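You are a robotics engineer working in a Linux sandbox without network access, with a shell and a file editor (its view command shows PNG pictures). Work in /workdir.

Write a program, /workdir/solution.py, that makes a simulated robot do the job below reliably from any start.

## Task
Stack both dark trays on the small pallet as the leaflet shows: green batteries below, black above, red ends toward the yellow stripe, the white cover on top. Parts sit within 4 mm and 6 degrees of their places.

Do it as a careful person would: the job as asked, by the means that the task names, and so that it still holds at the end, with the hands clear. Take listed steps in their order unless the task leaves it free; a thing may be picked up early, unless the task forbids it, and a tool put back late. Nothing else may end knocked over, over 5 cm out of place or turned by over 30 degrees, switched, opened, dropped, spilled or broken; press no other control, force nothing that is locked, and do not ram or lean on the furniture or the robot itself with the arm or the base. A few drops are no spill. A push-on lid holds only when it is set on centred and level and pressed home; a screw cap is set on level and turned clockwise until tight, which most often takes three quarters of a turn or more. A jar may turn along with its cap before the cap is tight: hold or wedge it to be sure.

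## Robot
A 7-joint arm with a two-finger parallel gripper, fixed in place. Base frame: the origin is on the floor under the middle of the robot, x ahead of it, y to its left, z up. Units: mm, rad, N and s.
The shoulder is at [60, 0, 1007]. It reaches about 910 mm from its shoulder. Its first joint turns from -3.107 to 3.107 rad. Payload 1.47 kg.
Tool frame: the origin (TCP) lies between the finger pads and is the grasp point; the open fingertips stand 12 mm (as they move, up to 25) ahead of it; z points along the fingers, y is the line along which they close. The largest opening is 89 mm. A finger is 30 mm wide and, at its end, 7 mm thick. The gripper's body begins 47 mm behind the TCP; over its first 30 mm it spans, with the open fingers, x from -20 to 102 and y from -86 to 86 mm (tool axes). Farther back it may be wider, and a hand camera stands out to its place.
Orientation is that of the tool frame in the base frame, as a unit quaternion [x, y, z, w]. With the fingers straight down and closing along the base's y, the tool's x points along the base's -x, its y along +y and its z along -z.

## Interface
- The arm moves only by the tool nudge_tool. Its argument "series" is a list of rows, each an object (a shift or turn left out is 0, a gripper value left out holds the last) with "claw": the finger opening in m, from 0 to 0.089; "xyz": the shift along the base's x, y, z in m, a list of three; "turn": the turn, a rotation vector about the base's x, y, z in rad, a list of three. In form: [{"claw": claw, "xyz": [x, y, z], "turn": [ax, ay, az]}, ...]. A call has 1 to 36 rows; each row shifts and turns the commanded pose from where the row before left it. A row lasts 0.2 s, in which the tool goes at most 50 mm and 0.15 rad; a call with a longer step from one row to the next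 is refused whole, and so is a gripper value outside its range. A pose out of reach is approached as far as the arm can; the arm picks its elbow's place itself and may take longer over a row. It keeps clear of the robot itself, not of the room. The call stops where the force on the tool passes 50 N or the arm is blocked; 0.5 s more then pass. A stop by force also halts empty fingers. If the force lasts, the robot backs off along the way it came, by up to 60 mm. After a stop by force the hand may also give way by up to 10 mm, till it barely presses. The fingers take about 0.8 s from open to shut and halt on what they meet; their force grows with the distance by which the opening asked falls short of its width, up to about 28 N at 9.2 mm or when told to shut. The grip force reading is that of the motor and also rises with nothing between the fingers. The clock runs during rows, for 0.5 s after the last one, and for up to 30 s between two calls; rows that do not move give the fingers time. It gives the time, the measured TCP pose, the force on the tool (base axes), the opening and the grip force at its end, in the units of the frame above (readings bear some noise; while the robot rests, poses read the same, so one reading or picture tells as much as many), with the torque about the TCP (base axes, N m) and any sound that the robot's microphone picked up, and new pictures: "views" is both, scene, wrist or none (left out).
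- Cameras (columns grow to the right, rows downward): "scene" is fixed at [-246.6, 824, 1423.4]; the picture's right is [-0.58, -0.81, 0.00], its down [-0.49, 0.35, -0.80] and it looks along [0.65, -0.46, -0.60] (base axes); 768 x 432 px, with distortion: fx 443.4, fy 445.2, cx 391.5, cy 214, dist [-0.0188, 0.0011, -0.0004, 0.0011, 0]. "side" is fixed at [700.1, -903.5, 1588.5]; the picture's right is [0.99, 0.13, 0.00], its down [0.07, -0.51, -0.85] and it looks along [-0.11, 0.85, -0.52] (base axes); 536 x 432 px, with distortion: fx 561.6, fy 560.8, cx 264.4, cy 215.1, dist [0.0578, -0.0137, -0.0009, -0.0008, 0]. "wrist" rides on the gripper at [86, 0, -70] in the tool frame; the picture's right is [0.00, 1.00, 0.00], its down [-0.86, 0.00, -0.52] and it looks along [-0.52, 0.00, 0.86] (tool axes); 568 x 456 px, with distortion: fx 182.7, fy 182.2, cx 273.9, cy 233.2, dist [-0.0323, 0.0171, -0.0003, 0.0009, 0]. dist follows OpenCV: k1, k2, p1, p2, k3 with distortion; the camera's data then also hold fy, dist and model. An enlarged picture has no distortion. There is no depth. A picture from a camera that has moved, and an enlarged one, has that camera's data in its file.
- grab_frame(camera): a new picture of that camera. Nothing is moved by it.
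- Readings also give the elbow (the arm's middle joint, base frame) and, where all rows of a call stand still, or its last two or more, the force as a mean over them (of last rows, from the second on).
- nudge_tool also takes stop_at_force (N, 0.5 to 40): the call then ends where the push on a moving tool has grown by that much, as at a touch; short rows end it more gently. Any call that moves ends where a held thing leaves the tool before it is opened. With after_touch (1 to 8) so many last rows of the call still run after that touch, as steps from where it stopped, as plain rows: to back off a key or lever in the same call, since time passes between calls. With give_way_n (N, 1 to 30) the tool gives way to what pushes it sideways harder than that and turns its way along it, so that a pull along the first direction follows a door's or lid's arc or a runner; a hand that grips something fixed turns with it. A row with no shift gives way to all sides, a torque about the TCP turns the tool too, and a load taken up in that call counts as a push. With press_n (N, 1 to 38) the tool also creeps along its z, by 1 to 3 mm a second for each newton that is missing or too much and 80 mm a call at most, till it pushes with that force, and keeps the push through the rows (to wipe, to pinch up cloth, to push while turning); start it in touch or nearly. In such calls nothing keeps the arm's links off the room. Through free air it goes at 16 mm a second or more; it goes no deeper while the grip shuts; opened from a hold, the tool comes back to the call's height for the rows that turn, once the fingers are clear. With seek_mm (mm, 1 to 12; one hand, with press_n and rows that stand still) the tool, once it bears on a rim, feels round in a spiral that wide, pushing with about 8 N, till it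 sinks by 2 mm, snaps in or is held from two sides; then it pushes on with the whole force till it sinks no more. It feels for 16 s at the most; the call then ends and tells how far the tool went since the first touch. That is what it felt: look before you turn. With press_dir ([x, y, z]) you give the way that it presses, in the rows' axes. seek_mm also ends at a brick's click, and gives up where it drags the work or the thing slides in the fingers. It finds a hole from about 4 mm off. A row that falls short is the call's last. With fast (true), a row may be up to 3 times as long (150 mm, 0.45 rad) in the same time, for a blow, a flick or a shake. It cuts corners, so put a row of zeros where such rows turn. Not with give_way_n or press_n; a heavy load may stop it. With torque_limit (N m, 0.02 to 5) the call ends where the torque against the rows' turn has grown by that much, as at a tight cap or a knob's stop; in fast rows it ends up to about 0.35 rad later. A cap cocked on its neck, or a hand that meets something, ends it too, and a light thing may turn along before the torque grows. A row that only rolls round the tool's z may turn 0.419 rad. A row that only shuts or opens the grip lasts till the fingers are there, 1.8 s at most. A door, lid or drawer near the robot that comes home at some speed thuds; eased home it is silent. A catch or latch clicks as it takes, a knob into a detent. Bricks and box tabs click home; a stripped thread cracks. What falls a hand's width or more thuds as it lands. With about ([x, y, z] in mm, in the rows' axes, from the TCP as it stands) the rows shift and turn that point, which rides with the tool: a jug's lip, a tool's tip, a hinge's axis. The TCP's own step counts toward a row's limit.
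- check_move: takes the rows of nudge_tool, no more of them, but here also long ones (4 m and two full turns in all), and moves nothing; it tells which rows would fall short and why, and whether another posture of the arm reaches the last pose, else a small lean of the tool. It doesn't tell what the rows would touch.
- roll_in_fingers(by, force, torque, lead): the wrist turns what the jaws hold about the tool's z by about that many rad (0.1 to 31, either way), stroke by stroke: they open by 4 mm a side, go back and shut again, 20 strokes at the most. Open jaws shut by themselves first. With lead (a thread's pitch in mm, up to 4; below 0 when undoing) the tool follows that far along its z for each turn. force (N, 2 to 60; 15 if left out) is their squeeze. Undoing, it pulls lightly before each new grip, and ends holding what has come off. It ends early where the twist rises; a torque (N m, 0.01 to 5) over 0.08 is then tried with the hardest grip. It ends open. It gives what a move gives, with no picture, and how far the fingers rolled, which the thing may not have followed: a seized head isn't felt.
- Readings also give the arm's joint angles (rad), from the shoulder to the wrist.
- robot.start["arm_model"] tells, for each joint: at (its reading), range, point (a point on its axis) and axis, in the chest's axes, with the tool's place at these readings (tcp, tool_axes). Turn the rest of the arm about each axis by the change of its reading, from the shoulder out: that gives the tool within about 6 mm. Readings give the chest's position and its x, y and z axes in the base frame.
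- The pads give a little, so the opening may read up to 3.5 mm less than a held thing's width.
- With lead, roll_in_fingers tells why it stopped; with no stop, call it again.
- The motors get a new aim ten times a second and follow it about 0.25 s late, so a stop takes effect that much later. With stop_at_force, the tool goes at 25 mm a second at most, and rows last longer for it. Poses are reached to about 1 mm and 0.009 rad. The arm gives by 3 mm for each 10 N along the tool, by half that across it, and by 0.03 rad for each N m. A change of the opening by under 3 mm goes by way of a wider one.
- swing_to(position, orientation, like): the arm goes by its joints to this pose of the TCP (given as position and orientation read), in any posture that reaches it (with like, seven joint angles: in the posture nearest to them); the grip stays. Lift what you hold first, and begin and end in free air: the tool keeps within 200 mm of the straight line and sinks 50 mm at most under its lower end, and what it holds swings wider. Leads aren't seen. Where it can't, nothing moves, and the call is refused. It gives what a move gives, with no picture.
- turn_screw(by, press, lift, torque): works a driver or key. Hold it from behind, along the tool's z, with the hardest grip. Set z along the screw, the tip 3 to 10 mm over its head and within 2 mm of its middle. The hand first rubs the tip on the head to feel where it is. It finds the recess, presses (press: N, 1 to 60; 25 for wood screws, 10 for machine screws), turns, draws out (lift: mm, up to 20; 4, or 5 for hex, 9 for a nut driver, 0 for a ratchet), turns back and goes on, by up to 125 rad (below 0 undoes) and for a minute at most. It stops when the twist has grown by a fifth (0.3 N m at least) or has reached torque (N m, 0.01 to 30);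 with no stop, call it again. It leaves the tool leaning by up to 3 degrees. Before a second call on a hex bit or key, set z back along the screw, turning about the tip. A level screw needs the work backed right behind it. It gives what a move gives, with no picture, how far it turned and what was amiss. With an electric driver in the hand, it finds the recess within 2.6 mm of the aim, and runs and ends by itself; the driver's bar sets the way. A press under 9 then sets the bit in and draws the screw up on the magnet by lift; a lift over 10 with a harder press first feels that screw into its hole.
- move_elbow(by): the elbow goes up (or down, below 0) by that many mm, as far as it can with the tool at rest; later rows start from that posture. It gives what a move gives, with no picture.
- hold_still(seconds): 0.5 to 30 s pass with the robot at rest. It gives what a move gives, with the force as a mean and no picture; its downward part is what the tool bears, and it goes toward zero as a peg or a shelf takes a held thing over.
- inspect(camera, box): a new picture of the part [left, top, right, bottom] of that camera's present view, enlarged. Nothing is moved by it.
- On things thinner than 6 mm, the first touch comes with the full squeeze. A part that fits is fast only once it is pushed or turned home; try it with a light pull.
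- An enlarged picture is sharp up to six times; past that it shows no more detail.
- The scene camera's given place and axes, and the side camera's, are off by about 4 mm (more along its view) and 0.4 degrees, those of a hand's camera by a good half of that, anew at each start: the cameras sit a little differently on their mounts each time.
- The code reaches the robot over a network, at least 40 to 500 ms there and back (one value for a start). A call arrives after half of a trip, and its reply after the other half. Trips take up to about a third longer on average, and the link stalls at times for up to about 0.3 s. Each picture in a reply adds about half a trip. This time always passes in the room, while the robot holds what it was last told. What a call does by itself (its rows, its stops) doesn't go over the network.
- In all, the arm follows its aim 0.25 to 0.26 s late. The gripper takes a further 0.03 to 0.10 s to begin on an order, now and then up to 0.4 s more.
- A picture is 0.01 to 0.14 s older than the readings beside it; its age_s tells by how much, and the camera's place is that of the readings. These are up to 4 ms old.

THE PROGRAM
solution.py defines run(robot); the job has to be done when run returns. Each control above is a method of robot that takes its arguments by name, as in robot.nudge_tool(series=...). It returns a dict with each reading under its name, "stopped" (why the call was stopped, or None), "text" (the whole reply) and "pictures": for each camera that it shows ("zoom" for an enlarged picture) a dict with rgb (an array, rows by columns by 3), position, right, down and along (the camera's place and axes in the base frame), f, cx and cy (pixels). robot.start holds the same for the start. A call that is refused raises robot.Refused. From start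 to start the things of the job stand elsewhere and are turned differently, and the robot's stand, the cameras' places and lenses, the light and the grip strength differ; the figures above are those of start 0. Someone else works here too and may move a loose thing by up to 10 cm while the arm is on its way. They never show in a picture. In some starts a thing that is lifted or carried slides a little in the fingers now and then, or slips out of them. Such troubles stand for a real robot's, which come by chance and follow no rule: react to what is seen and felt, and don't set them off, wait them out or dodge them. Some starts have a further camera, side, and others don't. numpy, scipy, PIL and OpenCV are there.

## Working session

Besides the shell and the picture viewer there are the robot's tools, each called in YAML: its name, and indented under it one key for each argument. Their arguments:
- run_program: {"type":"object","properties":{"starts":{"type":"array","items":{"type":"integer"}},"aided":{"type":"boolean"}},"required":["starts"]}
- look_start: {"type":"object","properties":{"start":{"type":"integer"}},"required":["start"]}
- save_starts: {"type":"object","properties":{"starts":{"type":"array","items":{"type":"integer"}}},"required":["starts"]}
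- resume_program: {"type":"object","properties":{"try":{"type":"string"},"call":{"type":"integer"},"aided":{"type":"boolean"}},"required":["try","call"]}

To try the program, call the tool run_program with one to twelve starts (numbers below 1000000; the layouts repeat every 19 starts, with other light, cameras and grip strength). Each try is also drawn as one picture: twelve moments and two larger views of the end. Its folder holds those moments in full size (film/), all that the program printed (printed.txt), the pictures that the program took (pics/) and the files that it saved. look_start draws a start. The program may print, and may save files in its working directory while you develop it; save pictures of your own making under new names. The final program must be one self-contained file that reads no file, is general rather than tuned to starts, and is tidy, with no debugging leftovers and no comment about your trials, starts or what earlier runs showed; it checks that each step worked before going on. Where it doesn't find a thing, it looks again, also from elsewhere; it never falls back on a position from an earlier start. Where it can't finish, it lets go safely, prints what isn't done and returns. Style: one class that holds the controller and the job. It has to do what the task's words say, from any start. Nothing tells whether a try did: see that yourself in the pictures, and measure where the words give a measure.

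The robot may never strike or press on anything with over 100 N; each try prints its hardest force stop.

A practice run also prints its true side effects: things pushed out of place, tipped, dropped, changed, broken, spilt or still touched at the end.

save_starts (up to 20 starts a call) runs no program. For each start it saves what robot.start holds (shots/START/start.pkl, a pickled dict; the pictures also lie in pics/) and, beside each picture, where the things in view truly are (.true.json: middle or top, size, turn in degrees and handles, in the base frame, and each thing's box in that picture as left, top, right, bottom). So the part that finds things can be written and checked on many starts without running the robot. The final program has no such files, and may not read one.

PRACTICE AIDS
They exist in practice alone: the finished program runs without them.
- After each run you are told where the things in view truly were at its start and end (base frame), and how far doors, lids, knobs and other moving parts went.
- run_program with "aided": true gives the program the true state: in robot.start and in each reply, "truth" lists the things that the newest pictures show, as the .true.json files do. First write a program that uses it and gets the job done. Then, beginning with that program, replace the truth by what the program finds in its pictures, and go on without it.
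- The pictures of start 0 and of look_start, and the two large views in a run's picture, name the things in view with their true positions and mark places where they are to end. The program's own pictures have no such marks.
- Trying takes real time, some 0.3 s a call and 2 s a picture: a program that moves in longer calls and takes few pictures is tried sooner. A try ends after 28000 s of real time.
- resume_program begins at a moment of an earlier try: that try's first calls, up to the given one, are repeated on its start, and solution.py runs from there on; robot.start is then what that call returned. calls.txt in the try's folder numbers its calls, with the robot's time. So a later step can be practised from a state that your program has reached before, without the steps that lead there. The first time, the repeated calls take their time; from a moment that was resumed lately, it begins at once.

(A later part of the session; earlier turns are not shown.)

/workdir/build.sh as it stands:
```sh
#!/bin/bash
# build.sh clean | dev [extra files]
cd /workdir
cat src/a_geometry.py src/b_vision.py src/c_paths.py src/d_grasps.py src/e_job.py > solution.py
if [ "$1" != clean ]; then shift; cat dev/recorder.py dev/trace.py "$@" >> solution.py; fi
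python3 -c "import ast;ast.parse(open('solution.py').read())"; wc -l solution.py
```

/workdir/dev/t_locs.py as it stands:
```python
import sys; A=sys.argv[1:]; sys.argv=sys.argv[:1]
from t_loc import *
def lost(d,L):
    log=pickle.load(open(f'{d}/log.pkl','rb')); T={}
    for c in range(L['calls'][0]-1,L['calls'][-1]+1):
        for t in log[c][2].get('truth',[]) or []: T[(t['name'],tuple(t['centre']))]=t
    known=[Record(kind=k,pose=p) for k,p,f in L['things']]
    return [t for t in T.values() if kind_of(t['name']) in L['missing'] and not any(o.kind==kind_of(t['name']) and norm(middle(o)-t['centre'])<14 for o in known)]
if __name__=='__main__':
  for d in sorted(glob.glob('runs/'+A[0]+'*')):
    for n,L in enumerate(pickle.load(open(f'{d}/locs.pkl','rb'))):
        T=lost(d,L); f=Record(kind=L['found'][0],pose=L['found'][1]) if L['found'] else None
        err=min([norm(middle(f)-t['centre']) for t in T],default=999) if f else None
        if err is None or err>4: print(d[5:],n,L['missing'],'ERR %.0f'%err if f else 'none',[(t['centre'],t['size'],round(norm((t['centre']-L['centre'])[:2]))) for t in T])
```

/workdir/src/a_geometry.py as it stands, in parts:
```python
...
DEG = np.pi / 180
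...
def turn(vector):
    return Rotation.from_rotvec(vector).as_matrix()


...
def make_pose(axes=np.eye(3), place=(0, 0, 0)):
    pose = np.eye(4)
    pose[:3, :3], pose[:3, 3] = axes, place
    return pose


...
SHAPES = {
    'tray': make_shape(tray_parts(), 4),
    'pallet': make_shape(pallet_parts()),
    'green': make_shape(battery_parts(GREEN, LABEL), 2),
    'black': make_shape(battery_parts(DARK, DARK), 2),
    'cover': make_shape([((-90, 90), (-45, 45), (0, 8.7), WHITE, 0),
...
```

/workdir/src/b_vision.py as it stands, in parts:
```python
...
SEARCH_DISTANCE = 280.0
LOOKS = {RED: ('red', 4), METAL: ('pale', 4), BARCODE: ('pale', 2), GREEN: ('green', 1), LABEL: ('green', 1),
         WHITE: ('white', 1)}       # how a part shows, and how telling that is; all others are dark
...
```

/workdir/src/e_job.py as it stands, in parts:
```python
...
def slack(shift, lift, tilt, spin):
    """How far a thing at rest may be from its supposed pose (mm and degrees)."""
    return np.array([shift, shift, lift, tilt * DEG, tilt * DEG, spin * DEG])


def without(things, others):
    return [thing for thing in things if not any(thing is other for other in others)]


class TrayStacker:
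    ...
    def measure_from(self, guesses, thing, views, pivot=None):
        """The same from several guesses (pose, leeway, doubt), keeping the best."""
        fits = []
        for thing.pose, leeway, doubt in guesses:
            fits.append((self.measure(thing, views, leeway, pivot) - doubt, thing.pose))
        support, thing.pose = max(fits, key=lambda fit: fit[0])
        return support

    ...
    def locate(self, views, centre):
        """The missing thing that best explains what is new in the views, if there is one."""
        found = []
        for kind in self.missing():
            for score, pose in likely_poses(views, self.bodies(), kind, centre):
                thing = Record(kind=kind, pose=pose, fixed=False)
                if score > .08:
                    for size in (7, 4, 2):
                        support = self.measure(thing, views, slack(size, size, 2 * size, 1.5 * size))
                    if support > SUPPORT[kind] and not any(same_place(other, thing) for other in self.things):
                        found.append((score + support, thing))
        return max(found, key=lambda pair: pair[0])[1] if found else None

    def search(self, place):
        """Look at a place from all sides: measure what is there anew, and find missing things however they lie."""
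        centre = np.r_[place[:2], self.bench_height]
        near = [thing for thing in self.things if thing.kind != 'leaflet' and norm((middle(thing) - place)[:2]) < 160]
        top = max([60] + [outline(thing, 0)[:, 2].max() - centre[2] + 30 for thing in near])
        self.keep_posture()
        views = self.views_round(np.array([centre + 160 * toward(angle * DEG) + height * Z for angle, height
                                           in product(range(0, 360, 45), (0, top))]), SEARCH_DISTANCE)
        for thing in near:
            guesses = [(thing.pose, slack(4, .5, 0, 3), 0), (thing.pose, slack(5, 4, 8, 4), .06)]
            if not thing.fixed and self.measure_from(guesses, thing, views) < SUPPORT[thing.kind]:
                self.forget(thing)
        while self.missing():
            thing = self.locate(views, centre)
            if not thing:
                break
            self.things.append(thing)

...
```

```bash
cd /workdir; sed -n 330,610p src/e_job.py; cat dev/trace.py dev/recorder.py dev/x_cfg.py dev/x_drop.py
```

```text
    def hand_room(self, thing, pose, grasp):
        """The least gap round the hand as it comes down to a grasp on a thing at this pose."""
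        hand, tool = hand_shape(round(grasp.opening)), within_reach(pose @ grasp.pose)
        room = min(8, apply(tool, hand_shape(round(grasp.width)).points)[:, 2].min() - self.bench_height)
        for rise in (0, 20, 45, 80):
            if room > 1:
                room = self.clearance(hand, within_reach(shifted(tool, rise * way_out(tool))), self.things, thing, room)
        return room if room <= 1 or gap(hand, grasp.pose, SHAPES[thing.kind], np.eye(4), 2) > .5 else 0.0

    def grasp_options(self, thing):
        """The grasps that the arm can reach on a thing; the things nearest to the pallet are the cheapest."""
        for grasp in GRASPS[thing.kind]:
            exact = thing.pose @ grasp.pose
            if thing.pose[2, :3] @ grasp.up > .5 and -exact[2, 2] > STEEPEST:
                tool = within_reach(exact)
                askew = norm(turn_between(exact, tool))
                if askew <= grasp.give and can_hold(tool):
                    cost = grasp.cost + 20 * askew + strain(tool) + apart(thing, self.pallet) / 200
                    cost += sum(grasp is other for other in self.tried_grasps)
                    yield Record(thing=thing, grasp=grasp, tool=tool, cost=cost)

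    def plan(self, things, goals):
        """The best way to bring one of the things to one of the goals, or None."""
        best, options = None, [option for thing in things for option in self.grasp_options(thing)]
        for option in sorted(options, key=lambda option: option.cost):
            if best and option.cost >= best.cost:
                break
            thing, grasp = option.thing, option.grasp
            ends = [(strain(goal @ grasp.pose), goal) for goal in goals if can_hold(goal @ grasp.pose)]
            room = self.hand_room(thing, thing.pose, grasp) if ends else 0
            for cost, goal in sorted(ends, key=lambda end: end[0])[:12 if room > 1 else 0]:
                if (can_carry(option.tool, goal @ grasp.pose) and self.hand_room(thing, goal, grasp) > 1 and
                        self.clearance(SHAPES[thing.kind], goal, self.loose(), thing, 3) > 2):
                    option.cost, option.goal, option.goals = option.cost + cost + (8 - room) / 2, goal, goals
                    best = option if not best or option.cost < best.cost else best
                    break
        return best

    def plan_drag(self, thing, views):
        """A way to slide a thing to a bare place nearby, under the shut fingertips."""
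        top = middle(thing) + extent(thing, Z) * Z
        for place in bare_places(views, np.r_[top[:2], self.bench_height], 130, 35, 12):
            shift = np.r_[(place - top)[:2], 0]
            steps = np.outer(np.linspace(0, 1, 7), shift)
            if extent(thing, unit(shift)) < .7 * extent(thing, Z) or any(
                    self.clearance(SHAPES[thing.kind], shifted(thing.pose, step), self.things, thing, 1) < .5
                    for step in steps[1:]):
                continue
            far = min(top, top + shift, key=lambda point: spare_reach(make_pose(fingers_down(0), point)))
            for twist in np.array([0, 45, -45, 90, -90]) * DEG:
                tool = touching(top, within_reach(make_pose(fingers_down(azimuth(top) + twist), far))[:3, :3])
                if (gap(hand_shape(0), shifted(tool, 15 * Z), SHAPES[thing.kind], thing.pose, 3) > 2 and
                        all(self.clearance(hand_shape(0), shifted(tool, step), self.things, thing, 3) > 2 for step in steps)):
                    return Record(thing=thing, grasp=None, tool=tool, shift=shift)
        return None

    def plan_aside(self, things, views):
        """A way to put one of the things on a bare place: upright, else on its end or its side, else by dragging."""
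        for faces, thing in product(([Z], [X, -X], [Y, -Y]), things):
            room = norm(SHAPES[thing.kind].corners[-1, :2]) + 30
            plan = self.plan([thing], [pose for place in bare_places(views, self.pallet.pose[:3, 3], 600, room, 4)
                                       for up in faces for pose in resting_poses(thing.kind, place, up)])
            if plan:
                return plan
        return next(filter(None, (self.plan_drag(thing, views) for thing in things)), None)

    def next_move(self, kind, slots, seated):
        """Fallen things go first. What cannot go into a slot goes aside, or else a neighbour that is in its way."""
        waiting = without(self.loose(), seated)
        things = [thing for thing in waiting if not self.stands(thing)] or without(self.loose(kind), seated)
        for goals in slots:
            plan = self.plan([thing for thing in things if thing.kind == kind], goals)
            if plan or not things:
                return plan
        neighbours = [other for other in without(self.loose(), things)
                      if self.clearance(SHAPES[other.kind], other.pose, things, None, 40) < 40]
        neighbours.sort(key=lambda other: min(apart(other, thing) for thing in things))
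        views = self.overview()
        return self.plan_aside(things, views) or self.plan_aside(neighbours, views)

    # ------------------------------------------------------------ handling

    def approach(self, plan):
        """Look at the planned thing from above and bring the fingers over it; returns the plan as it then stands."""
        thing = plan.thing
        if self.stands(thing):
            leaflets = [other for other in self.things if other.kind == 'leaflet']
            if self.clearance(hand_shape(WIDE_OPEN), plan.tool, leaflets, None, 90) < 90:
                self.find_leaflet()
            self.travel(self.viewpoint(thing, plan.tool))
            self.learn(self.detect(self.look(), middle(thing), 200))
            plan = self.plan([thing], plan.goals)
            if not plan:
                raise RuntimeError('there is no longer room to grip it')
        above = shifted(plan.tool, 50 * way_out(plan.tool))
        self.travel(above)
        self.set_opening(plan.grasp.opening)
        if self.creep(above):
            raise RuntimeError('something is in the way')
        return plan

    def pick(self, plan):
        thing, grasp, supposed = plan.thing, plan.grasp, middle(plan.thing)
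        support = self.measure(thing, [self.look_at(outline(thing, 10))], slack(5, .5, 0, 3))
        if support < SUPPORT[thing.kind] or norm(middle(thing) - supposed) > 9:
            raise RuntimeError('it is no longer where it was seen')
        tool = within_reach(thing.pose @ grasp.pose)
        self.settle(shifted(tool, 36 * way_out(tool)))
        if self.creep(tool, 3) and norm(self.tool[:3, 3] - tool[:3, 3]) > 4:
            raise RuntimeError('the fingers landed on something')
        self.set_opening(0)
        if not self.grips(grasp):
            raise RuntimeError('the fingers did not close on it')
        thing.grasp, thing.grip, thing.taken_at = grasp, inv(grasp.pose), self.tool
        self.held = thing
        self.move(shifted(self.tool, 20 * Z), 7)

    def see_grip(self):
        """See how the held thing sits in the fingers; it may have slid down or swung between them."""
        thing, closing, down = self.held, self.tool[:3, 1], -way_out(self.tool)
        thing.pose = self.tool @ thing.grip
        pivot = make_pose(np.c_[np.cross(closing, down), closing, down], apply(self.tool, 15 * Z))
        guesses = [(shifted(thing.pose, slid * down), np.r_[shift, 1.5, max(shift, 4), np.multiply((2, swing, 1), DEG)], doubt)
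                   for slid, shift, swing, doubt in ((0, 2, 4, 0), (6, 2, 5, .02), (12, 2, 5, .02), (18, 2, 5, .02),
                                                     (6, 12, 15, .06))]
        if self.measure_from(guesses, thing, [self.look_at(outline(thing, 20))], pivot) < SUPPORT[thing.kind]:
            raise RuntimeError('it sits in the fingers in no known way')
        thing.grip = inv(self.tool) @ thing.pose

    def set_down(self, goal):
        """Lower the held thing into its place; where it lands on a rim, lift it and aim again."""
        thing, entry = self.held, ENTRY[self.held.kind]
        self.travel(goal @ inv(thing.grip))
        self.creep(shifted(goal @ inv(thing.grip), (entry + 12) * Z))
        for aside in (0 * X, 0 * X, 1.5 * Y, -1.5 * Y, 1.5 * X, -1.5 * X):
            self.see_grip()
            tool = goal @ level_pose(aside) @ inv(thing.grip)
            self.settle(shifted(tool, (entry + 5) * Z))
            self.creep(shifted(tool, -8 * Z), 2)
            height = self.tool[2, 3] - tool[2, 3]
            if height < entry / 2 - 1:
                self.settle(shifted(tool, (height + 1.5) * Z))
                return self.let_go()
            self.move(shifted(self.tool, 12 * Z), 4)
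        raise RuntimeError('it does not go into its place')

    def drag(self, plan):
        self.travel(shifted(plan.tool, 50 * Z))
        self.set_opening(0)
        self.creep(shifted(plan.tool, 12 * Z))
        if not self.creep(shifted(plan.tool, -10 * Z), 2) or self.tool[2, 3] > plan.tool[2, 3] + 18:
            raise RuntimeError('the fingertips did not find its top')
        self.follow(straight(self.tool, shifted(self.tool, plan.shift), 4), press_n=10, press_dir=[0, 0, -1])
        plan.thing.pose = shifted(plan.thing.pose, plan.shift)
        self.move(shifted(self.tool, 20 * Z), 7)

    def let_go(self):
        """Open the fingers a little and draw them out."""
        thing, self.held = self.held, None
        if thing:
            thing.pose = self.tool @ thing.grip
        self.set_opening(min(self.reply['width'] + 8, WIDE_OPEN))
        self.move(shifted(self.tool, 50 * way_out(self.tool)), 9)

    def put_back(self):
        """Empty the hand, returning what it still holds to where it came from."""
        if self.held and self.grips(self.held.grasp):
            self.travel(shifted(self.held.taken_at, 90 * Z))
            self.creep(shifted(self.held.taken_at, -10 * Z), 3)
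        self.let_go()

    def check(self, thing, goal):
        """Measure from two sides where a thing that was just put down has come to rest."""
        views, tool = [], self.tool
        for aside in (-65, 65):
            self.travel(self.viewpoint(thing, tool, aside))
            if not views:
                self.set_opening(WIDE_OPEN)
            views.append(self.look_at(outline(thing, 10)))
        guesses = [(thing.pose, slack(4, 4, 3, 3), .02), (goal, slack(3, 1.5, .5, 2), 0)]
        if self.measure_from(guesses, thing, views) < SUPPORT[thing.kind]:
            raise RuntimeError('it is not where it was put')

    def recover(self, thing):
        """After a step that failed: free the hand, straighten the arm and look for the thing again."""
        self.put_back()
        self.forget(thing)
        self.straighten()
        self.set_opening(WIDE_OPEN)
        self.find_leaflet()
        self.search(middle(thing))
        self.search_from(middle(thing), 3)

    # ------------------------------------------------------------ the job

    def carry_out(self, plan):
        if not plan.grasp:
            return self.drag(plan)
        plan = self.approach(plan)
        self.tried_grasps.append(plan.grasp)
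        self.pick(plan)
        self.set_down(plan.goal)
        self.check(plan.thing, plan.goal)

    def place(self, kind, slots, count):
        """Work till so many things of this kind are seen to sit in slots, and return them."""
        lost, twists, self.tried_grasps = None, [90, -90], []
        for attempt in range(24):
            try:
                if lost:
                    self.recover(lost)
                    lost = None
                limit = 3 if attempt < 3 else 4
                seated = [thing for thing in self.loose(kind) if any(is_at(thing, goals, limit) for goals in slots)]
                if len(seated) >= count:
                    return seated
                free = [goals for goals in slots if not any(is_at(thing, goals, limit) for thing in seated)]
                self.keep_posture()
                plan = self.next_move(kind, free, seated)
                if plan:
                    lost = plan.thing
                    self.carry_out(plan)
                    lost = lost if not plan.grasp else None
                elif twists:
                    self.survey(twists.pop(0))
                    self.search_from(middle(self.pallet), 10)
                else:
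                    break
            except (RuntimeError, self.robot.Refused) as setback:
                print(f'Setback with {self.undone[0]}: {setback}')
        raise RuntimeError(f'{self.undone[0]} could not be found or put in place')

    def fill(self, kind, slots):
        """Fill the slots, each a list of goals; what then sits in them is not touched again."""
        for count in range(1, len(slots) + 1):
            seated = self.place(kind, slots, count)
        for thing in seated:
            thing.fixed = True
        self.undone.pop(0)
        return seated

    def stack(self):
        self.find_pallet()
        self.calibrate()
        self.find_leaflet()
        self.survey(-90)
        if self.missing():
            self.survey(90)
        seat = nominal = shifted(self.pallet.pose, DECK_HEIGHT * Z)
        for colour in ('green', 'black'):
            tray = self.fill('tray', [both_ways(seat)])[0]
            yaw = heading(nominal[:3, 0])
            yaw += wrap(2 * (heading(tray.pose[:3, 0]) - yaw)) / 2
            seat = level_pose(np.r_[tray.pose[:2, 3], nominal[2, 3]], yaw)
            self.fill(colour, [[seat @ level_pose((x, 0, POCKET_FLOOR), np.pi / 2)] for x in POCKETS])
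            nominal = shifted(nominal, TRAY_PITCH * Z)
            seat = shifted(nominal, np.r_[seat[:2, 3] - nominal[:2, 3], 0] / 2)
        self.fill('cover', [both_ways(seat)])

    def withdraw(self):
        """Leave the hand empty and well above everything."""
        if self.held:
            self.put_back()
        self.move(shifted(self.tool, max(self.bench_height + 330 - self.tool[2, 3], 0) * Z), 25)

    def work(self):
        for step in (self.stack, self.withdraw):
            try:
                step()
            except (RuntimeError, self.robot.Refused) as failure:
                print(f'Stopped: {failure}.')
        print('Not done: ' + ', '.join(self.undone) + '.' if self.undone else 'The stack is complete.')


def run(robot):
    TrayStacker(robot).work()


import pickle, time, traceback
_T=open('trace.txt','w',buffering=1); _S={}
np.set_printoptions(precision=1,suppress=True,linewidth=200)
def _p(P): return f"{P[:3,3]} yaw {heading(P[:3,0])/DEG:.1f} up {P[:3,2]*100}"
def _d(a,b,F=None):
    F=np.eye(4) if F is None else F
    return f"d {(b[:3,3]-a[:3,3])@F[:3,:3]} r {turn_between(a,b)@F[:3,:3]/DEG}"
def _log(*a):
    s=_S.get('s'); print(f"[{len(s.robot.log)-1 if s else 0} {s.reply['clock'] if s else 0:.0f}s]",*a,file=_T)
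def _wrap(name,before=None,after=None):
    f=getattr(TrayStacker,name,None)
    if f is None: return
    def g(self,*a,**k):
        _S['s']=self; m=before(self,*a,**k) if before else None
        try: r=f(self,*a,**k)
        except (RuntimeError,self.robot.Refused) as e:
            if not hasattr(e,'seen'): e.seen=1; _log('!!',name,e,'| w',self.reply['width'],'F',self.reply['wrist_force'],'|',self.reply['text'][:200].replace('\n',' ; ') if self.reply['stopped'] else '')
            raise
        if after: after(self,r,m,*a,**k)
        return r
    setattr(TrayStacker,name,g)
_wrap('follow',None,lambda s,r,m,poses,**k: (r or (_S.get('v') )) and _log('follow',len(poses),'touch' if r else '',_d(poses[-1],s.tool),'F',s.reply['wrist_force'],(s.reply['stopped'] or '')[:18]))
_wrap('settle',None,lambda s,r,m,goal: _log('settled',_d(goal,s.tool)))
_wrap('set_opening',None,lambda s,r,m,o: o==0 and _log('shut',s.reply['width'],s.reply['grasp_force'],'F',s.reply['wrist_force']))
def _fit(s,r,m,thing,views,leeway,pivot=None,*a,**k):
    _S['n']=_S.get('n',0)+1
    _log('measure#%d'%_S['n'],thing.kind,f'sup {r:.2f}',_p(thing.pose),_d(m,thing.pose,pivot),f"Fz {s.reply['wrist_force'][2]} w {s.reply['width']}" if s.held else '')
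    _S.setdefault('fits',[]).append(dict(n=_S['n'],calls=[v.call for v in views],kind=thing.kind,guess=m,pose=thing.pose,support=r,slack=leeway,pivot=pivot,mount=s.mount,bench=s.bench_colour,
        others=[(o.kind,o.pose) for o in s.things if o is not thing and o.kind!='leaflet' and norm(middle(o)-middle(thing))<260]))
_wrap('measure',lambda s,thing,*a,**k: thing.pose,_fit)
_wrap('wrist_view',None,lambda s,r,m,p: setattr(r,'call',len(s.robot.log)-1))
def _cal(s,r,m):
    _log('pallet',_p(s.pallet.pose),'mount',s.mount[:3,3],Rotation.from_matrix(s.mount[:3,:3]).as_rotvec()*1000,'bench',s.bench_colour,s.bench_height); pickle.dump((s.pallet.pose,s.mount),open('cal.pkl','wb'))
_wrap('calibrate',None,_cal)
_wrap('find_leaflet',None,lambda s,r,m: _log('leaflet',[_p(t.pose) for t in s.things if t.kind=='leaflet']))
_wrap('survey',None,lambda s,r,m,*a,**k: _log('survey',' | '.join(f'{t.kind} {t.pose[:3,3]} {heading(t.pose[:3,0])/DEG:.0f} q{getattr(t,"quality",0):.2f}' for t in s.things if not t.fixed)))
def _plan(s,r,m,things,goals,*a,**k):
    if not r: return things and _log('plan none',len(things))
    g=r.grasp; tip=apply(g.pose,[0,0,fingertip(g.width)])
    _log(f'plan {r.thing.kind} {r.thing.pose[:3,3]} cost {r.cost:.1f} w {g.width} open {g.opening} tip {tip} z {g.pose[:3,2]*100} twists {to_polar(r.thing.pose@g.pose)[3]/DEG:.0f} {to_polar(r.goal@g.pose)[3]/DEG:.0f} ({time.time()-m:.1f}s)')
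_wrap('plan',lambda *a,**k: time.time(),_plan)
def _chk(s,r,m,thing,goal):
    on=goal[2,3]>s.bench_height+30 and goal[2,2]>.9 and norm((goal[:3,3]-s.pallet.pose[:3,3])[:2])<100
    _log(('SEATED' if is_at(thing,[goal],3) else '!! NOT SEATED') if on else '## set aside',thing.kind,_d(goal,thing.pose,s.pallet.pose))
_wrap('check',None,_chk)
_wrap('straighten',lambda s: _log('straighten',s.reply['joint angles']))
def _loc(s,r,m,views,centre):
    _log('locate',centre,'missing',s.missing(),'->',(r.kind,_p(r.pose)) if r else None,f'({time.time()-m:.1f}s)')
    _S.setdefault('locs',[]).append(dict(calls=[v.call for v in views],centre=centre,things=[(o.kind,o.pose,o.fixed) for o in s.things],missing=s.missing(),found=(r.kind,r.pose) if r else None,mount=s.mount,bench=s.bench_colour))
_wrap('locate',lambda *a,**k: time.time(),_loc)
_wrap('search',lambda s,p: _log('search',p))
_wrap('forget',lambda s,t: _log('forget',t.kind,t.pose[:3,3]))
_wrap('plan_aside',None,lambda s,r,m,things,views: things and _log('aside',len(things),(_p(r.goal) if r.grasp else ('drag',r.shift)) if r else None))
_wrap('creep',None,lambda s,r,m,goal,*a: r and _log('creep touch',_d(goal,s.tool)))
_wrap('recover',None,lambda s,r,m,*a,**k: _log('recovered'))
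for _n in ('travel','approach','pick','see_grip','set_down','place','put_back','let_go','drag'): _wrap(_n)
_run=run
def run(robot):
    robot=Recorder(robot)
    try: _run(robot)
    except Exception: _log('!! CRASH',traceback.format_exc()); print('crash',traceback.format_exc()[-300:])
    finally: robot.save(); pickle.dump(_S.get('fits',[]),open('fits.pkl','wb')); pickle.dump(_S.get('locs',[]),open('locs.pkl','wb'))
import pickle
class Recorder:
    def __init__(s,robot):
        s._r=robot; s.start=robot.start; s.Refused=robot.Refused; s.log=[('start',{},s._strip(robot.start))]
    def _strip(s,o):
        o=dict(o); o['pictures']={k:{a:b for a,b in p.items() if a!='rgb'} for k,p in o.get('pictures',{}).items()}; return o
    def __getattr__(s,name):
        f=getattr(s._r,name)
        def g(**k):
            try: o=f(**k)
            except s.Refused as e:
                s.log.append((name,k,{'refused':str(e),'pictures':{}})); raise
            s.log.append((name,k,s._strip(o)))
            if len(s.log)%25==0: s.save()
            return o
        return g
    def save(s): pickle.dump(s.log,open('log.pkl','wb'))
SEED=0; MOST=5; TILT=.6; CHANCE={'green':.4,'black':.5,'tray':.35,'cover':.4}

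_follow=TrayStacker.follow; _travel=TrayStacker.travel; _H={'drops':0}
def _tr(self,goal):
    if 'rng' not in _H: _H['rng']=np.random.default_rng(int(abs(np.sum(self.robot.start['position'])*1000))+SEED)
    _H['on']=bool(self.held) and _H['drops']<MOST and _H['rng'].random()<CHANCE[self.held.kind]
    try: _travel(self,goal)
    finally: _H['on']=False
def _fo(self,poses,**k):
    if not _H.get('on'): return _follow(self,poses,**k)
    _H['on']=False; _H['drops']+=1; g=_H['rng']; n=min(int(g.integers(2,len(poses)+1)),len(poses)); tilt=g.random()<TILT
    head=poses[:n]; tail=poses[n:n+3]
    if tilt:
        a=toward(g.uniform(0,6.3))*g.uniform(12,32)*DEG*(1 if self.held.kind in('green','black') else .2); e=head[-1]
        head=head+straight(e,within_reach(make_pose(turn(a)@e[:3,:3],e[:3,3]+14*Z)),20); tail=[]
    P=[self.tool]+head+tail+(tail or head)[-1:]*2
    rows=[{'xyz':((b[:3,3]-a[:3,3])/1000).tolist(),'turn':turn_between(a,b).tolist()} for a,b in zip(P,P[1:])]
    rows[max(len(head)-(2 if tail else 0),0)]['claw']=min(self.reply['width']+14,89)/1000
    for i in range(0,len(rows),36): self.note(self.robot.nudge_tool(series=rows[i:i+36]))
    _log('## DROP',self.held.kind,f'row {n}/{len(poses)}','tilt' if tilt else '',self.tool[:3,3])
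    raise RuntimeError('forced drop')
TrayStacker.travel=_tr; TrayStacker.follow=_fo
_print=print
def print(*a,**k):
    if 'forced drop' not in str(a[0]) or k: _print(*a,**k)
```

```bash
cd /workdir; cat dev/t_reg.py dev/t_reg2.py dev/t_reg3.py dev/t_c22.py; sed -n 1,60p dev/t_loc.py; cat dev/story.sh; ls runs
```

```text
import sys; B=sys.argv[1:]; sys.argv=sys.argv[:1]
from t_locs import *
from multiprocessing import Pool
def cases(pat):
    out=[]
    for d in sorted(glob.glob(f'runs/{pat}*')):
        for n,L in enumerate(pickle.load(open(f'{d}/locs.pkl','rb'))):
            T=[t for t in lost(d,L) if norm((t['centre']-L['centre'])[:2])<200]
            if T: out.append((d,n,T))
    return out
def cands(c):
    d,n,T=c; J,views,L=case(d,n)
    return {k:likely_poses(views,J.bodies(),k,L['centre']) for k in J.missing()}
if __name__=='__main__':
    C=[c for p in B for c in cases(p)]; t0=time.time()
    with Pool(2) as p: R=p.map(cands,C,1)
    pickle.dump((C,R),open('dev/reg.pkl','wb')); print(len(C),time.time()-t0)
import sys; B2=sys.argv[1:]; sys.argv=sys.argv[:1]
from t_reg import *
import t_loc
def go(a):
    (d,n,T),R=a; J,views,L=case(d,n); t_loc.likely_poses=lambda v,b,k,c: R[k]; sup={}
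    m=J.measure
    def me(t,*a): sup[id(t)]=m(t,*a); keep.append(t); return sup[id(t)]
    keep=[]; J.measure=me
    t0=time.time(); t=J.locate(views,L['centre']); best=max(s for k in R for s,_ in R[k]) if any(R.values()) else 0
    if not t: return f"{d[5:]}:{n} NONE {T[0]['name'][:13]} tilt {T[0].get('tilt')} r {norm((T[0]['centre']-L['centre'])[:2]):.0f} score {best:.2f} sup {max(sup.values(),default=0):.2f}",0,time.time()-t0
    x=min(T,key=lambda x:norm(middle(t)-x['centre'])); e=norm(middle(t)-x['centre']); dt=np.arccos(t.pose[2,2])/DEG-x['tilt']
    s=J.measure(t,views,slack(1,1,1,1))
    return f"{d[5:]}:{n} {t.kind} tilt {x['tilt']} err {e:.1f} dtilt {dt:.0f} score {best:.2f} sup {s:.2f}",e<2.5 and abs(dt)<3 and s>SUPPORT[t.kind]+.08 and best>.15,time.time()-t0
if __name__=='__main__':
    C,R=pickle.load(open('dev/reg.pkl','rb'))
    with Pool(2) as p: O=p.map(go,list(zip(C,R)),1)
    for s,ok,_ in O:
        if not ok: print(s)
    print(sum(bool(o[1]) for o in O),'of',len(O),np.mean([o[2] for o in O]))
import sys; B3=sys.argv[1:]; sys.argv=sys.argv[:1]
from t_reg import *
C,R=pickle.load(open('dev/reg.pkl','rb'))
for (d,n,T),r in zip(C,R):
    if f'{d[5:]}:{n}' in B3:
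        J,views,L=case(d,n); x=T[0]; print(d,n,x['centre'],x['yaw'],x['tilt'],'pallet',apply(inv(J.pallet.pose),x['centre']))
        for k in r:
            for s,p in r[k]:
                t=Record(kind=k,pose=p,fixed=False); o=f"  {s:.2f} {(middle(t)-x['centre']).round()} x{(p[:3,0]*100).round()} z{(p[:3,2]*100).round()}"
                for size in (7,4,2): sup=J.measure(t,views,slack(size,size,2*size,1.5*size)); o+=f' {sup:.2f}'
                print(o,(middle(t)-x['centre']).round(),(t.pose[:3,2]*100).round())
import sys; sys.argv=sys.argv[:1]
from t_loc import *
def show(r):
    if not r: return print('none')
    g=r.grasp
    print(r.thing.kind,middle(r.thing),*( (f'cost {r.cost:.1f} w {g.width} open {g.opening} tip',apply(g.pose,[0,0,fingertip(g.width)]),'z',r.tool[:3,2]*100,'goal',r.goal[:3,3],r.goal[:3,2]*100) if g else ('drag',r.shift)))
J,views,L=case('runs/013_start22',0)
for t in J.things:
    if t.kind=='black': t.fixed=False
J.keep_posture=lambda:None; J.views_round=lambda *a: views; t0=time.time()
J.search(L['centre']); print(time.time()-t0)
P=inv(J.pallet.pose)
for t in J.loose('black'): print(apply(P,middle(t)),(P@t.pose)[:3,2]*100)
seat=J.pallet.pose@level_pose((0,0,113)); slots=[[seat@level_pose((x,0,POCKET_FLOOR),np.pi/2)] for x in POCKETS]
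seated=[t for t in J.loose('black') if any(is_at(t,g,3) for g in slots)]; print(len(seated))
log=load_log('runs/013_start22')
def wide(c):
    o=log[c-1][2]; tool=make_pose(Rotation.from_quat(o['orientation']).as_matrix(),o['position'])
    return make_view(pic(log[c][2]['pictures']['wrist']),L['mount'],(hand_shape(89,3),tool),L['bench'])
V=[wide(c) for c in(270,272,274,276)]; J.overview=lambda: V; t0=time.time()
show(J.next_move('black',[g for g in slots if not any(is_at(t,g,3) for t in seated)],seated)); print(time.time()-t0)
J,views,L=case('runs/013_start25',2)
J.things.append(Record(kind=L['found'][0],pose=L['found'][1],fixed=False)); J.things[1].pose=level_pose([914,-66,740],-90*DEG)@make_pose(turn(-LEAFLET_LEAN*X),[0,-96,0])
log=load_log('runs/013_start25'); V=[wide(c) for c in(241,243,245,247)]; J.overview=lambda: V; t0=time.time()
seat=J.pallet.pose@level_pose((0,0,40)); slots=[[seat@level_pose((x,0,POCKET_FLOOR),np.pi/2)] for x in POCKETS[2:]]
show(J.next_move('green',slots,[])); print(time.time()-t0)
import sys
args=sys.argv[1:]
from lib import *
exec(src('a_geometry','b_vision','c_paths','d_grasps','e_job'))
def case(d,n):
    log=load_log(d); L=pickle.load(open(f'{d}/locs.pkl','rb'))[n]
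    def view(c):
        o=next(log[k][2] for k in range(c,-1,-1) if 'position' in log[k][2]); tool=make_pose(Rotation.from_quat(o['orientation']).as_matrix(),o['position'])
        return make_view(pic(log[c][2]['pictures']['zoom']),L['mount'],(hand_shape(round(o['width']),3),tool),L['bench'])
    J=TrayStacker(Record(start=pickle.load(open('shots/0/start.pkl','rb'))))
    J.things=[Record(kind=k,pose=p,fixed=f) for k,p,f in L['things']]; J.pallet=J.things[0]; J.bench_height=J.pallet.pose[2,3]
    return J,[view(c) for c in L['calls']],L
def draw(v,items):
    im=v.rgb[:,:,::-1].astype(np.uint8).copy()
    for shape,pose,col in items:
        for p in project(v,apply(pose,visible_edges(v,shape,pose,[]).points)): cv2.circle(im,tuple(int(a) for a in np.rint(p)),0,col,-1)
    return im
if __name__=='__main__':
  ims=[]
  for a in args:
    d,n=a.split(':'); J,views,L=case('runs/'+d,int(n)); ev=[make_evidence(v,J.bodies()) for v in views]; items=[]
    for kind in J.missing():
        for pose in [q for m in MARKS[kind] for q in likely_poses(ev,kind,m,L['centre'])]:
            t=Record(kind=kind,pose=pose,fixed=False); s0=skin_scores(ev,kind,pose[None,:3,:3],pose[None,:3,3])[0]
            sup=J.measure(t,views,slack(6,6,5,5),make_pose(place=middle(t))); s1=skin_scores(ev,kind,t.pose[None,:3,:3],t.pose[None,:3,3])[0]
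            print(a,kind,f'{s0:.2f}->{s1:.2f} sup {sup:.2f}',middle(t),'x',t.pose[:3,0]*100,'z',t.pose[:3,2]*100); items.append((sup+s1,t))
    best=[(SHAPES[t.kind],t.pose,(0,255,255)) for _,t in sorted(items,key=lambda i:-i[0])[:1]]
    for v in views[::2]:
        p=f'v/f_{len(ims)}.png'; cv2.imwrite(p,draw(v,best)); ims.append(p)
  os.system('python3 dev/mont.py v/m.png 3 '+' '.join(ims))
#!/bin/bash
grep -E '!!|##|locate|aside|SEATED|forget' runs/$1/trace.txt | sed -E 's/\| clock.*//; s/ +/ /g; s/SEATED ([a-z]+) d.*/ok \1/; s/\([0-9.]+s\)//; s/missing //; s/\| w.*//' | awk '{k=$0; sub(/^\[[^]]*\]/,"",k); if(k!=p) print; p=k}' | cut -c1-150
002_start0
003_start17
004_start17
005_start17
006_start17
007_start0
008_start20
008_start21
008_start22
008_start23
008_start25
008_start27
008_start28
008_start30
008_start31
008_start34
008_start35
008_start36
009_start0
009_start1
009_start13
009_start17
009_start4
010_start0
010_start1
010_start13
010_start17
010_start3
010_start4
010_start7
010_start9
011_start0
011_start13
011_start2
011_start3
011_start4
011_start9
012_start4
013_start20
013_start21
013_start22
013_start25
013_start27
013_start30
013_start31
013_start34
```

```bash
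cd /workdir; python3 - <<'E'
import re
p='src/b_vision.py'; s=open(p).read()
s=s.replace("BARCODE: ('pale', 2)","BARCODE: ('pale', 6)"); open(p,'w').write(s)
p='src/e_job.py'; s=open(p).read()
s=s.replace('''def without(things, others):''','''def rocked(thing):
    """Guesses (pose, leeway, doubt) for a thing whose top is about right, but which may lean sideways beneath it."""
    top = make_pose(place=SHAPES[thing.kind].corners[-1, 2] * Z)
    return [(thing.pose @ top @ make_pose(turn(lean * DEG * X)) @ inv(top), slack(3, 2, 5, 3), abs(lean) / 500)
            for lean in (0, 9, -9, 18, -18, 27, -27)]


def without(things, others):''')
s=s.replace('''                        found.append((score + support, thing))
        return max(found, key=lambda pair: pair[0])[1] if found else None
''','''                        found.append((score + support, thing))
        if not found:
            return None
        thing = max(found, key=lambda pair: pair[0])[1]
        self.measure_from(rocked(thing), thing, views)
        return thing
''')
open(p,'w').write(s)
E
export OMP_NUM_THREADS=1; cd dev; cd ..; (time python3 dev/t_reg.py 013) 2>&1 | tail -5
```

```text
56 379.30291652679443

real	6m26.002s
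user	11m7.405s
sys	1m10.373s
```

```bash
cd /workdir; export OMP_NUM_THREADS=1; (time python3 dev/t_reg2.py) 2>&1 | tail -25
```

```text
013_start25:1 green tilt 90 err 0.6 dtilt 3 score 0.29 sup 0.73
013_start25:2 NONE slim green ba tilt 90 r 119 score 0.20 sup 0.34
54 of 56 17.33217653632164

real	8m19.471s
user	15m10.693s
sys	0m19.676s
```

```bash
cd /workdir; export OMP_NUM_THREADS=1; python3 dev/t_reg3.py 013_start25:2 013_start25:1 013_start22:0 2>&1 | tail -25
```

```text
runs/013_start22 0 [487.0, 467.0, 891.0] 45.0 60 pallet [ 14.5   0.3 150.5]
  0.28 [ 2. -6.  1.] x[ 60.  71. -38.] z[-78.  63.  -6.] 0.40 0.49 0.50 [ 0. -4. -0.] [-72.  67.  17.]
  0.28 [-1. -3.  4.] x[69. 72.  5.] z[-65.  59.  47.] 0.74 0.74 0.73 [-1. -1.  0.] [-62.  61.  49.]
  0.23 [  4.  -2. -13.] x[71. 70.  8.] z[-70.  71.  -5.] 0.66 0.73 0.73 [-1. -1.  0.] [-62.  61.  49.]
  0.18 [  8. -19.  -2.] x[ 25.  94. -22.] z[-97.  25.   1.] 0.21 0.22 0.26 [  3.  -9. -10.] [-86.  49.   9.]
  0.21 [-42.  39.   4.] x[70. 72. -2.] z[ 16. -13.  98.] 0.62 0.64 0.59 [-37.  38.   3.] [  1.  -7. 100.]
  0.16 [-27.  -6.   8.] x[ 89. -44.  14.] z[-13.   5.  99.] 0.23 0.27 0.27 [-30.  -5.   2.] [ -3.  -8. 100.]
runs/013_start25 1 [442.0, -15.0, 752.0] 85.0 90 pallet [-134.4 -132.7   12. ]
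  0.29 [-0.  1.  3.] x[ 9. 99.  4.] z[100.  -9.  -3.] 0.74 0.73 0.73 [-0.  0.  1.] [99. -9. -6.]
  0.25 [0. 1. 5.] x[-16. -98.  -8.] z[ 97. -14. -19.] 0.69 0.71 0.69 [-0.  0.  1.] [99. -9. -7.]
  0.25 [-1.  0. 16.] x[10. 88. 46.] z[ 99.  -4. -13.] 0.68 0.75 0.73 [-0.  0.  1.] [99. -9. -6.]
  0.19 [-0.  2. 23.] x[ 11.  99. -13.] z[99. -9. 11.] 0.57 0.68 0.75 [-0.  0.  1.] [100.  -9.  -2.]
  0.19 [-0. -1. 18.] x[ -7. -95.  31.] z[99. -2. 15.] 0.63 0.68 0.67 [-0.  0.  1.] [99. -9. -5.]
  0.19 [-4. -0. 14.] x[19. 98.  3.] z[ 74. -12. -66.] 0.41 0.41 0.40 [ 2. -0.  7.] [ 69.  -2. -72.]
runs/013_start25 2 [747.0, -41.0, 752.0] -2.0 90 pallet [-108.4  172.3   12. ]
  0.20 [-17.   5.  35.] x[40.  7. 91.] z[  -3. -100.    9.] 0.31 0.33 0.34 [-9.  1. 22.] [   2. -100.   -8.]
  0.16 [-29.   3.  33.] x[43.  3. 90.] z[ 50. -84. -21.] 0.24 0.28 0.30 [-17.   2.  24.] [ 10. -98. -15.]
  0.17 [-21.  10.  30.] x[ 37. -49.  79.] z[-37. -86. -36.] 0.22 0.26 0.29 [-23.   5.  22.] [-25. -91. -32.]
  0.12 [-31.  -1.  38.] x[46. 33. 82.] z[ 88. -31. -36.] 0.23 0.26 0.23 [-26.  -1.  30.] [ 93. -25. -28.]
  0.14 [-23.  14.  30.] x[-51.  69. -51.] z[-32. -70. -64.] 0.21 0.23 0.23 [-20.  10.  26.] [  0. -81. -59.]
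  0.11 [-29.   2.  39.] x[ 11. -23.  97.] z[ -9. -97. -22.] 0.30 0.31 0.34 [-20.   1.  30.] [  -2. -100.   -3.]
```

```bash
cd /workdir; python3 - <<'E'
p='src/e_job.py'; s=open(p).read()
s=s.replace("slack(3, 2, 5, 3), abs(lean) / 500)","slack(4, 3, 5, 3), .06 + abs(lean) / 500)")
s=s.replace("guesses = [(thing.pose, slack(4, .5, 0, 3), 0), (thing.pose, slack(5, 4, 8, 4), .06)]","guesses = [(thing.pose, slack(4, .5, 0, 3), 0)] + rocked(thing)")
open(p,'w').write(s)
E
export OMP_NUM_THREADS=1; time python3 dev/t_c22.py
```

```text
89.40754079818726
[-74.6  -0.6 153.6] [  0.    0.1 100. ]
[ 243.2 -166.8   28.8] [  0.   0. 100.]
[ 14.3  -0.8 150.9] [-87.5  -0.5  48.4]
[-31.2  -0.4 155.8] [-22.2  -1.   97.5]
1
black [454.2 498.8 896.3] cost 18.4 w 25.0 open 29.0 tip [38.4  0.  50.9] z [ 14.3 -14.7 -97.9] goal [116.6 627.  740.5] [  0.   0. 100.]
26.18710422515869
green [746.  -40.2 752.3] cost 3.8 w 58.0 open 72.0 tip [ 0.  -8.5 29. ] z [ -1.    3.2 -99.9] goal [ 399.7 -445.   752.4] [-86.6 -50.    0. ]
6.713098764419556
real	2m6.667s
user	1m49.849s
sys	0m5.462s
```

```bash
cd /workdir; ./build.sh dev
```

```text
1591 solution.py
```

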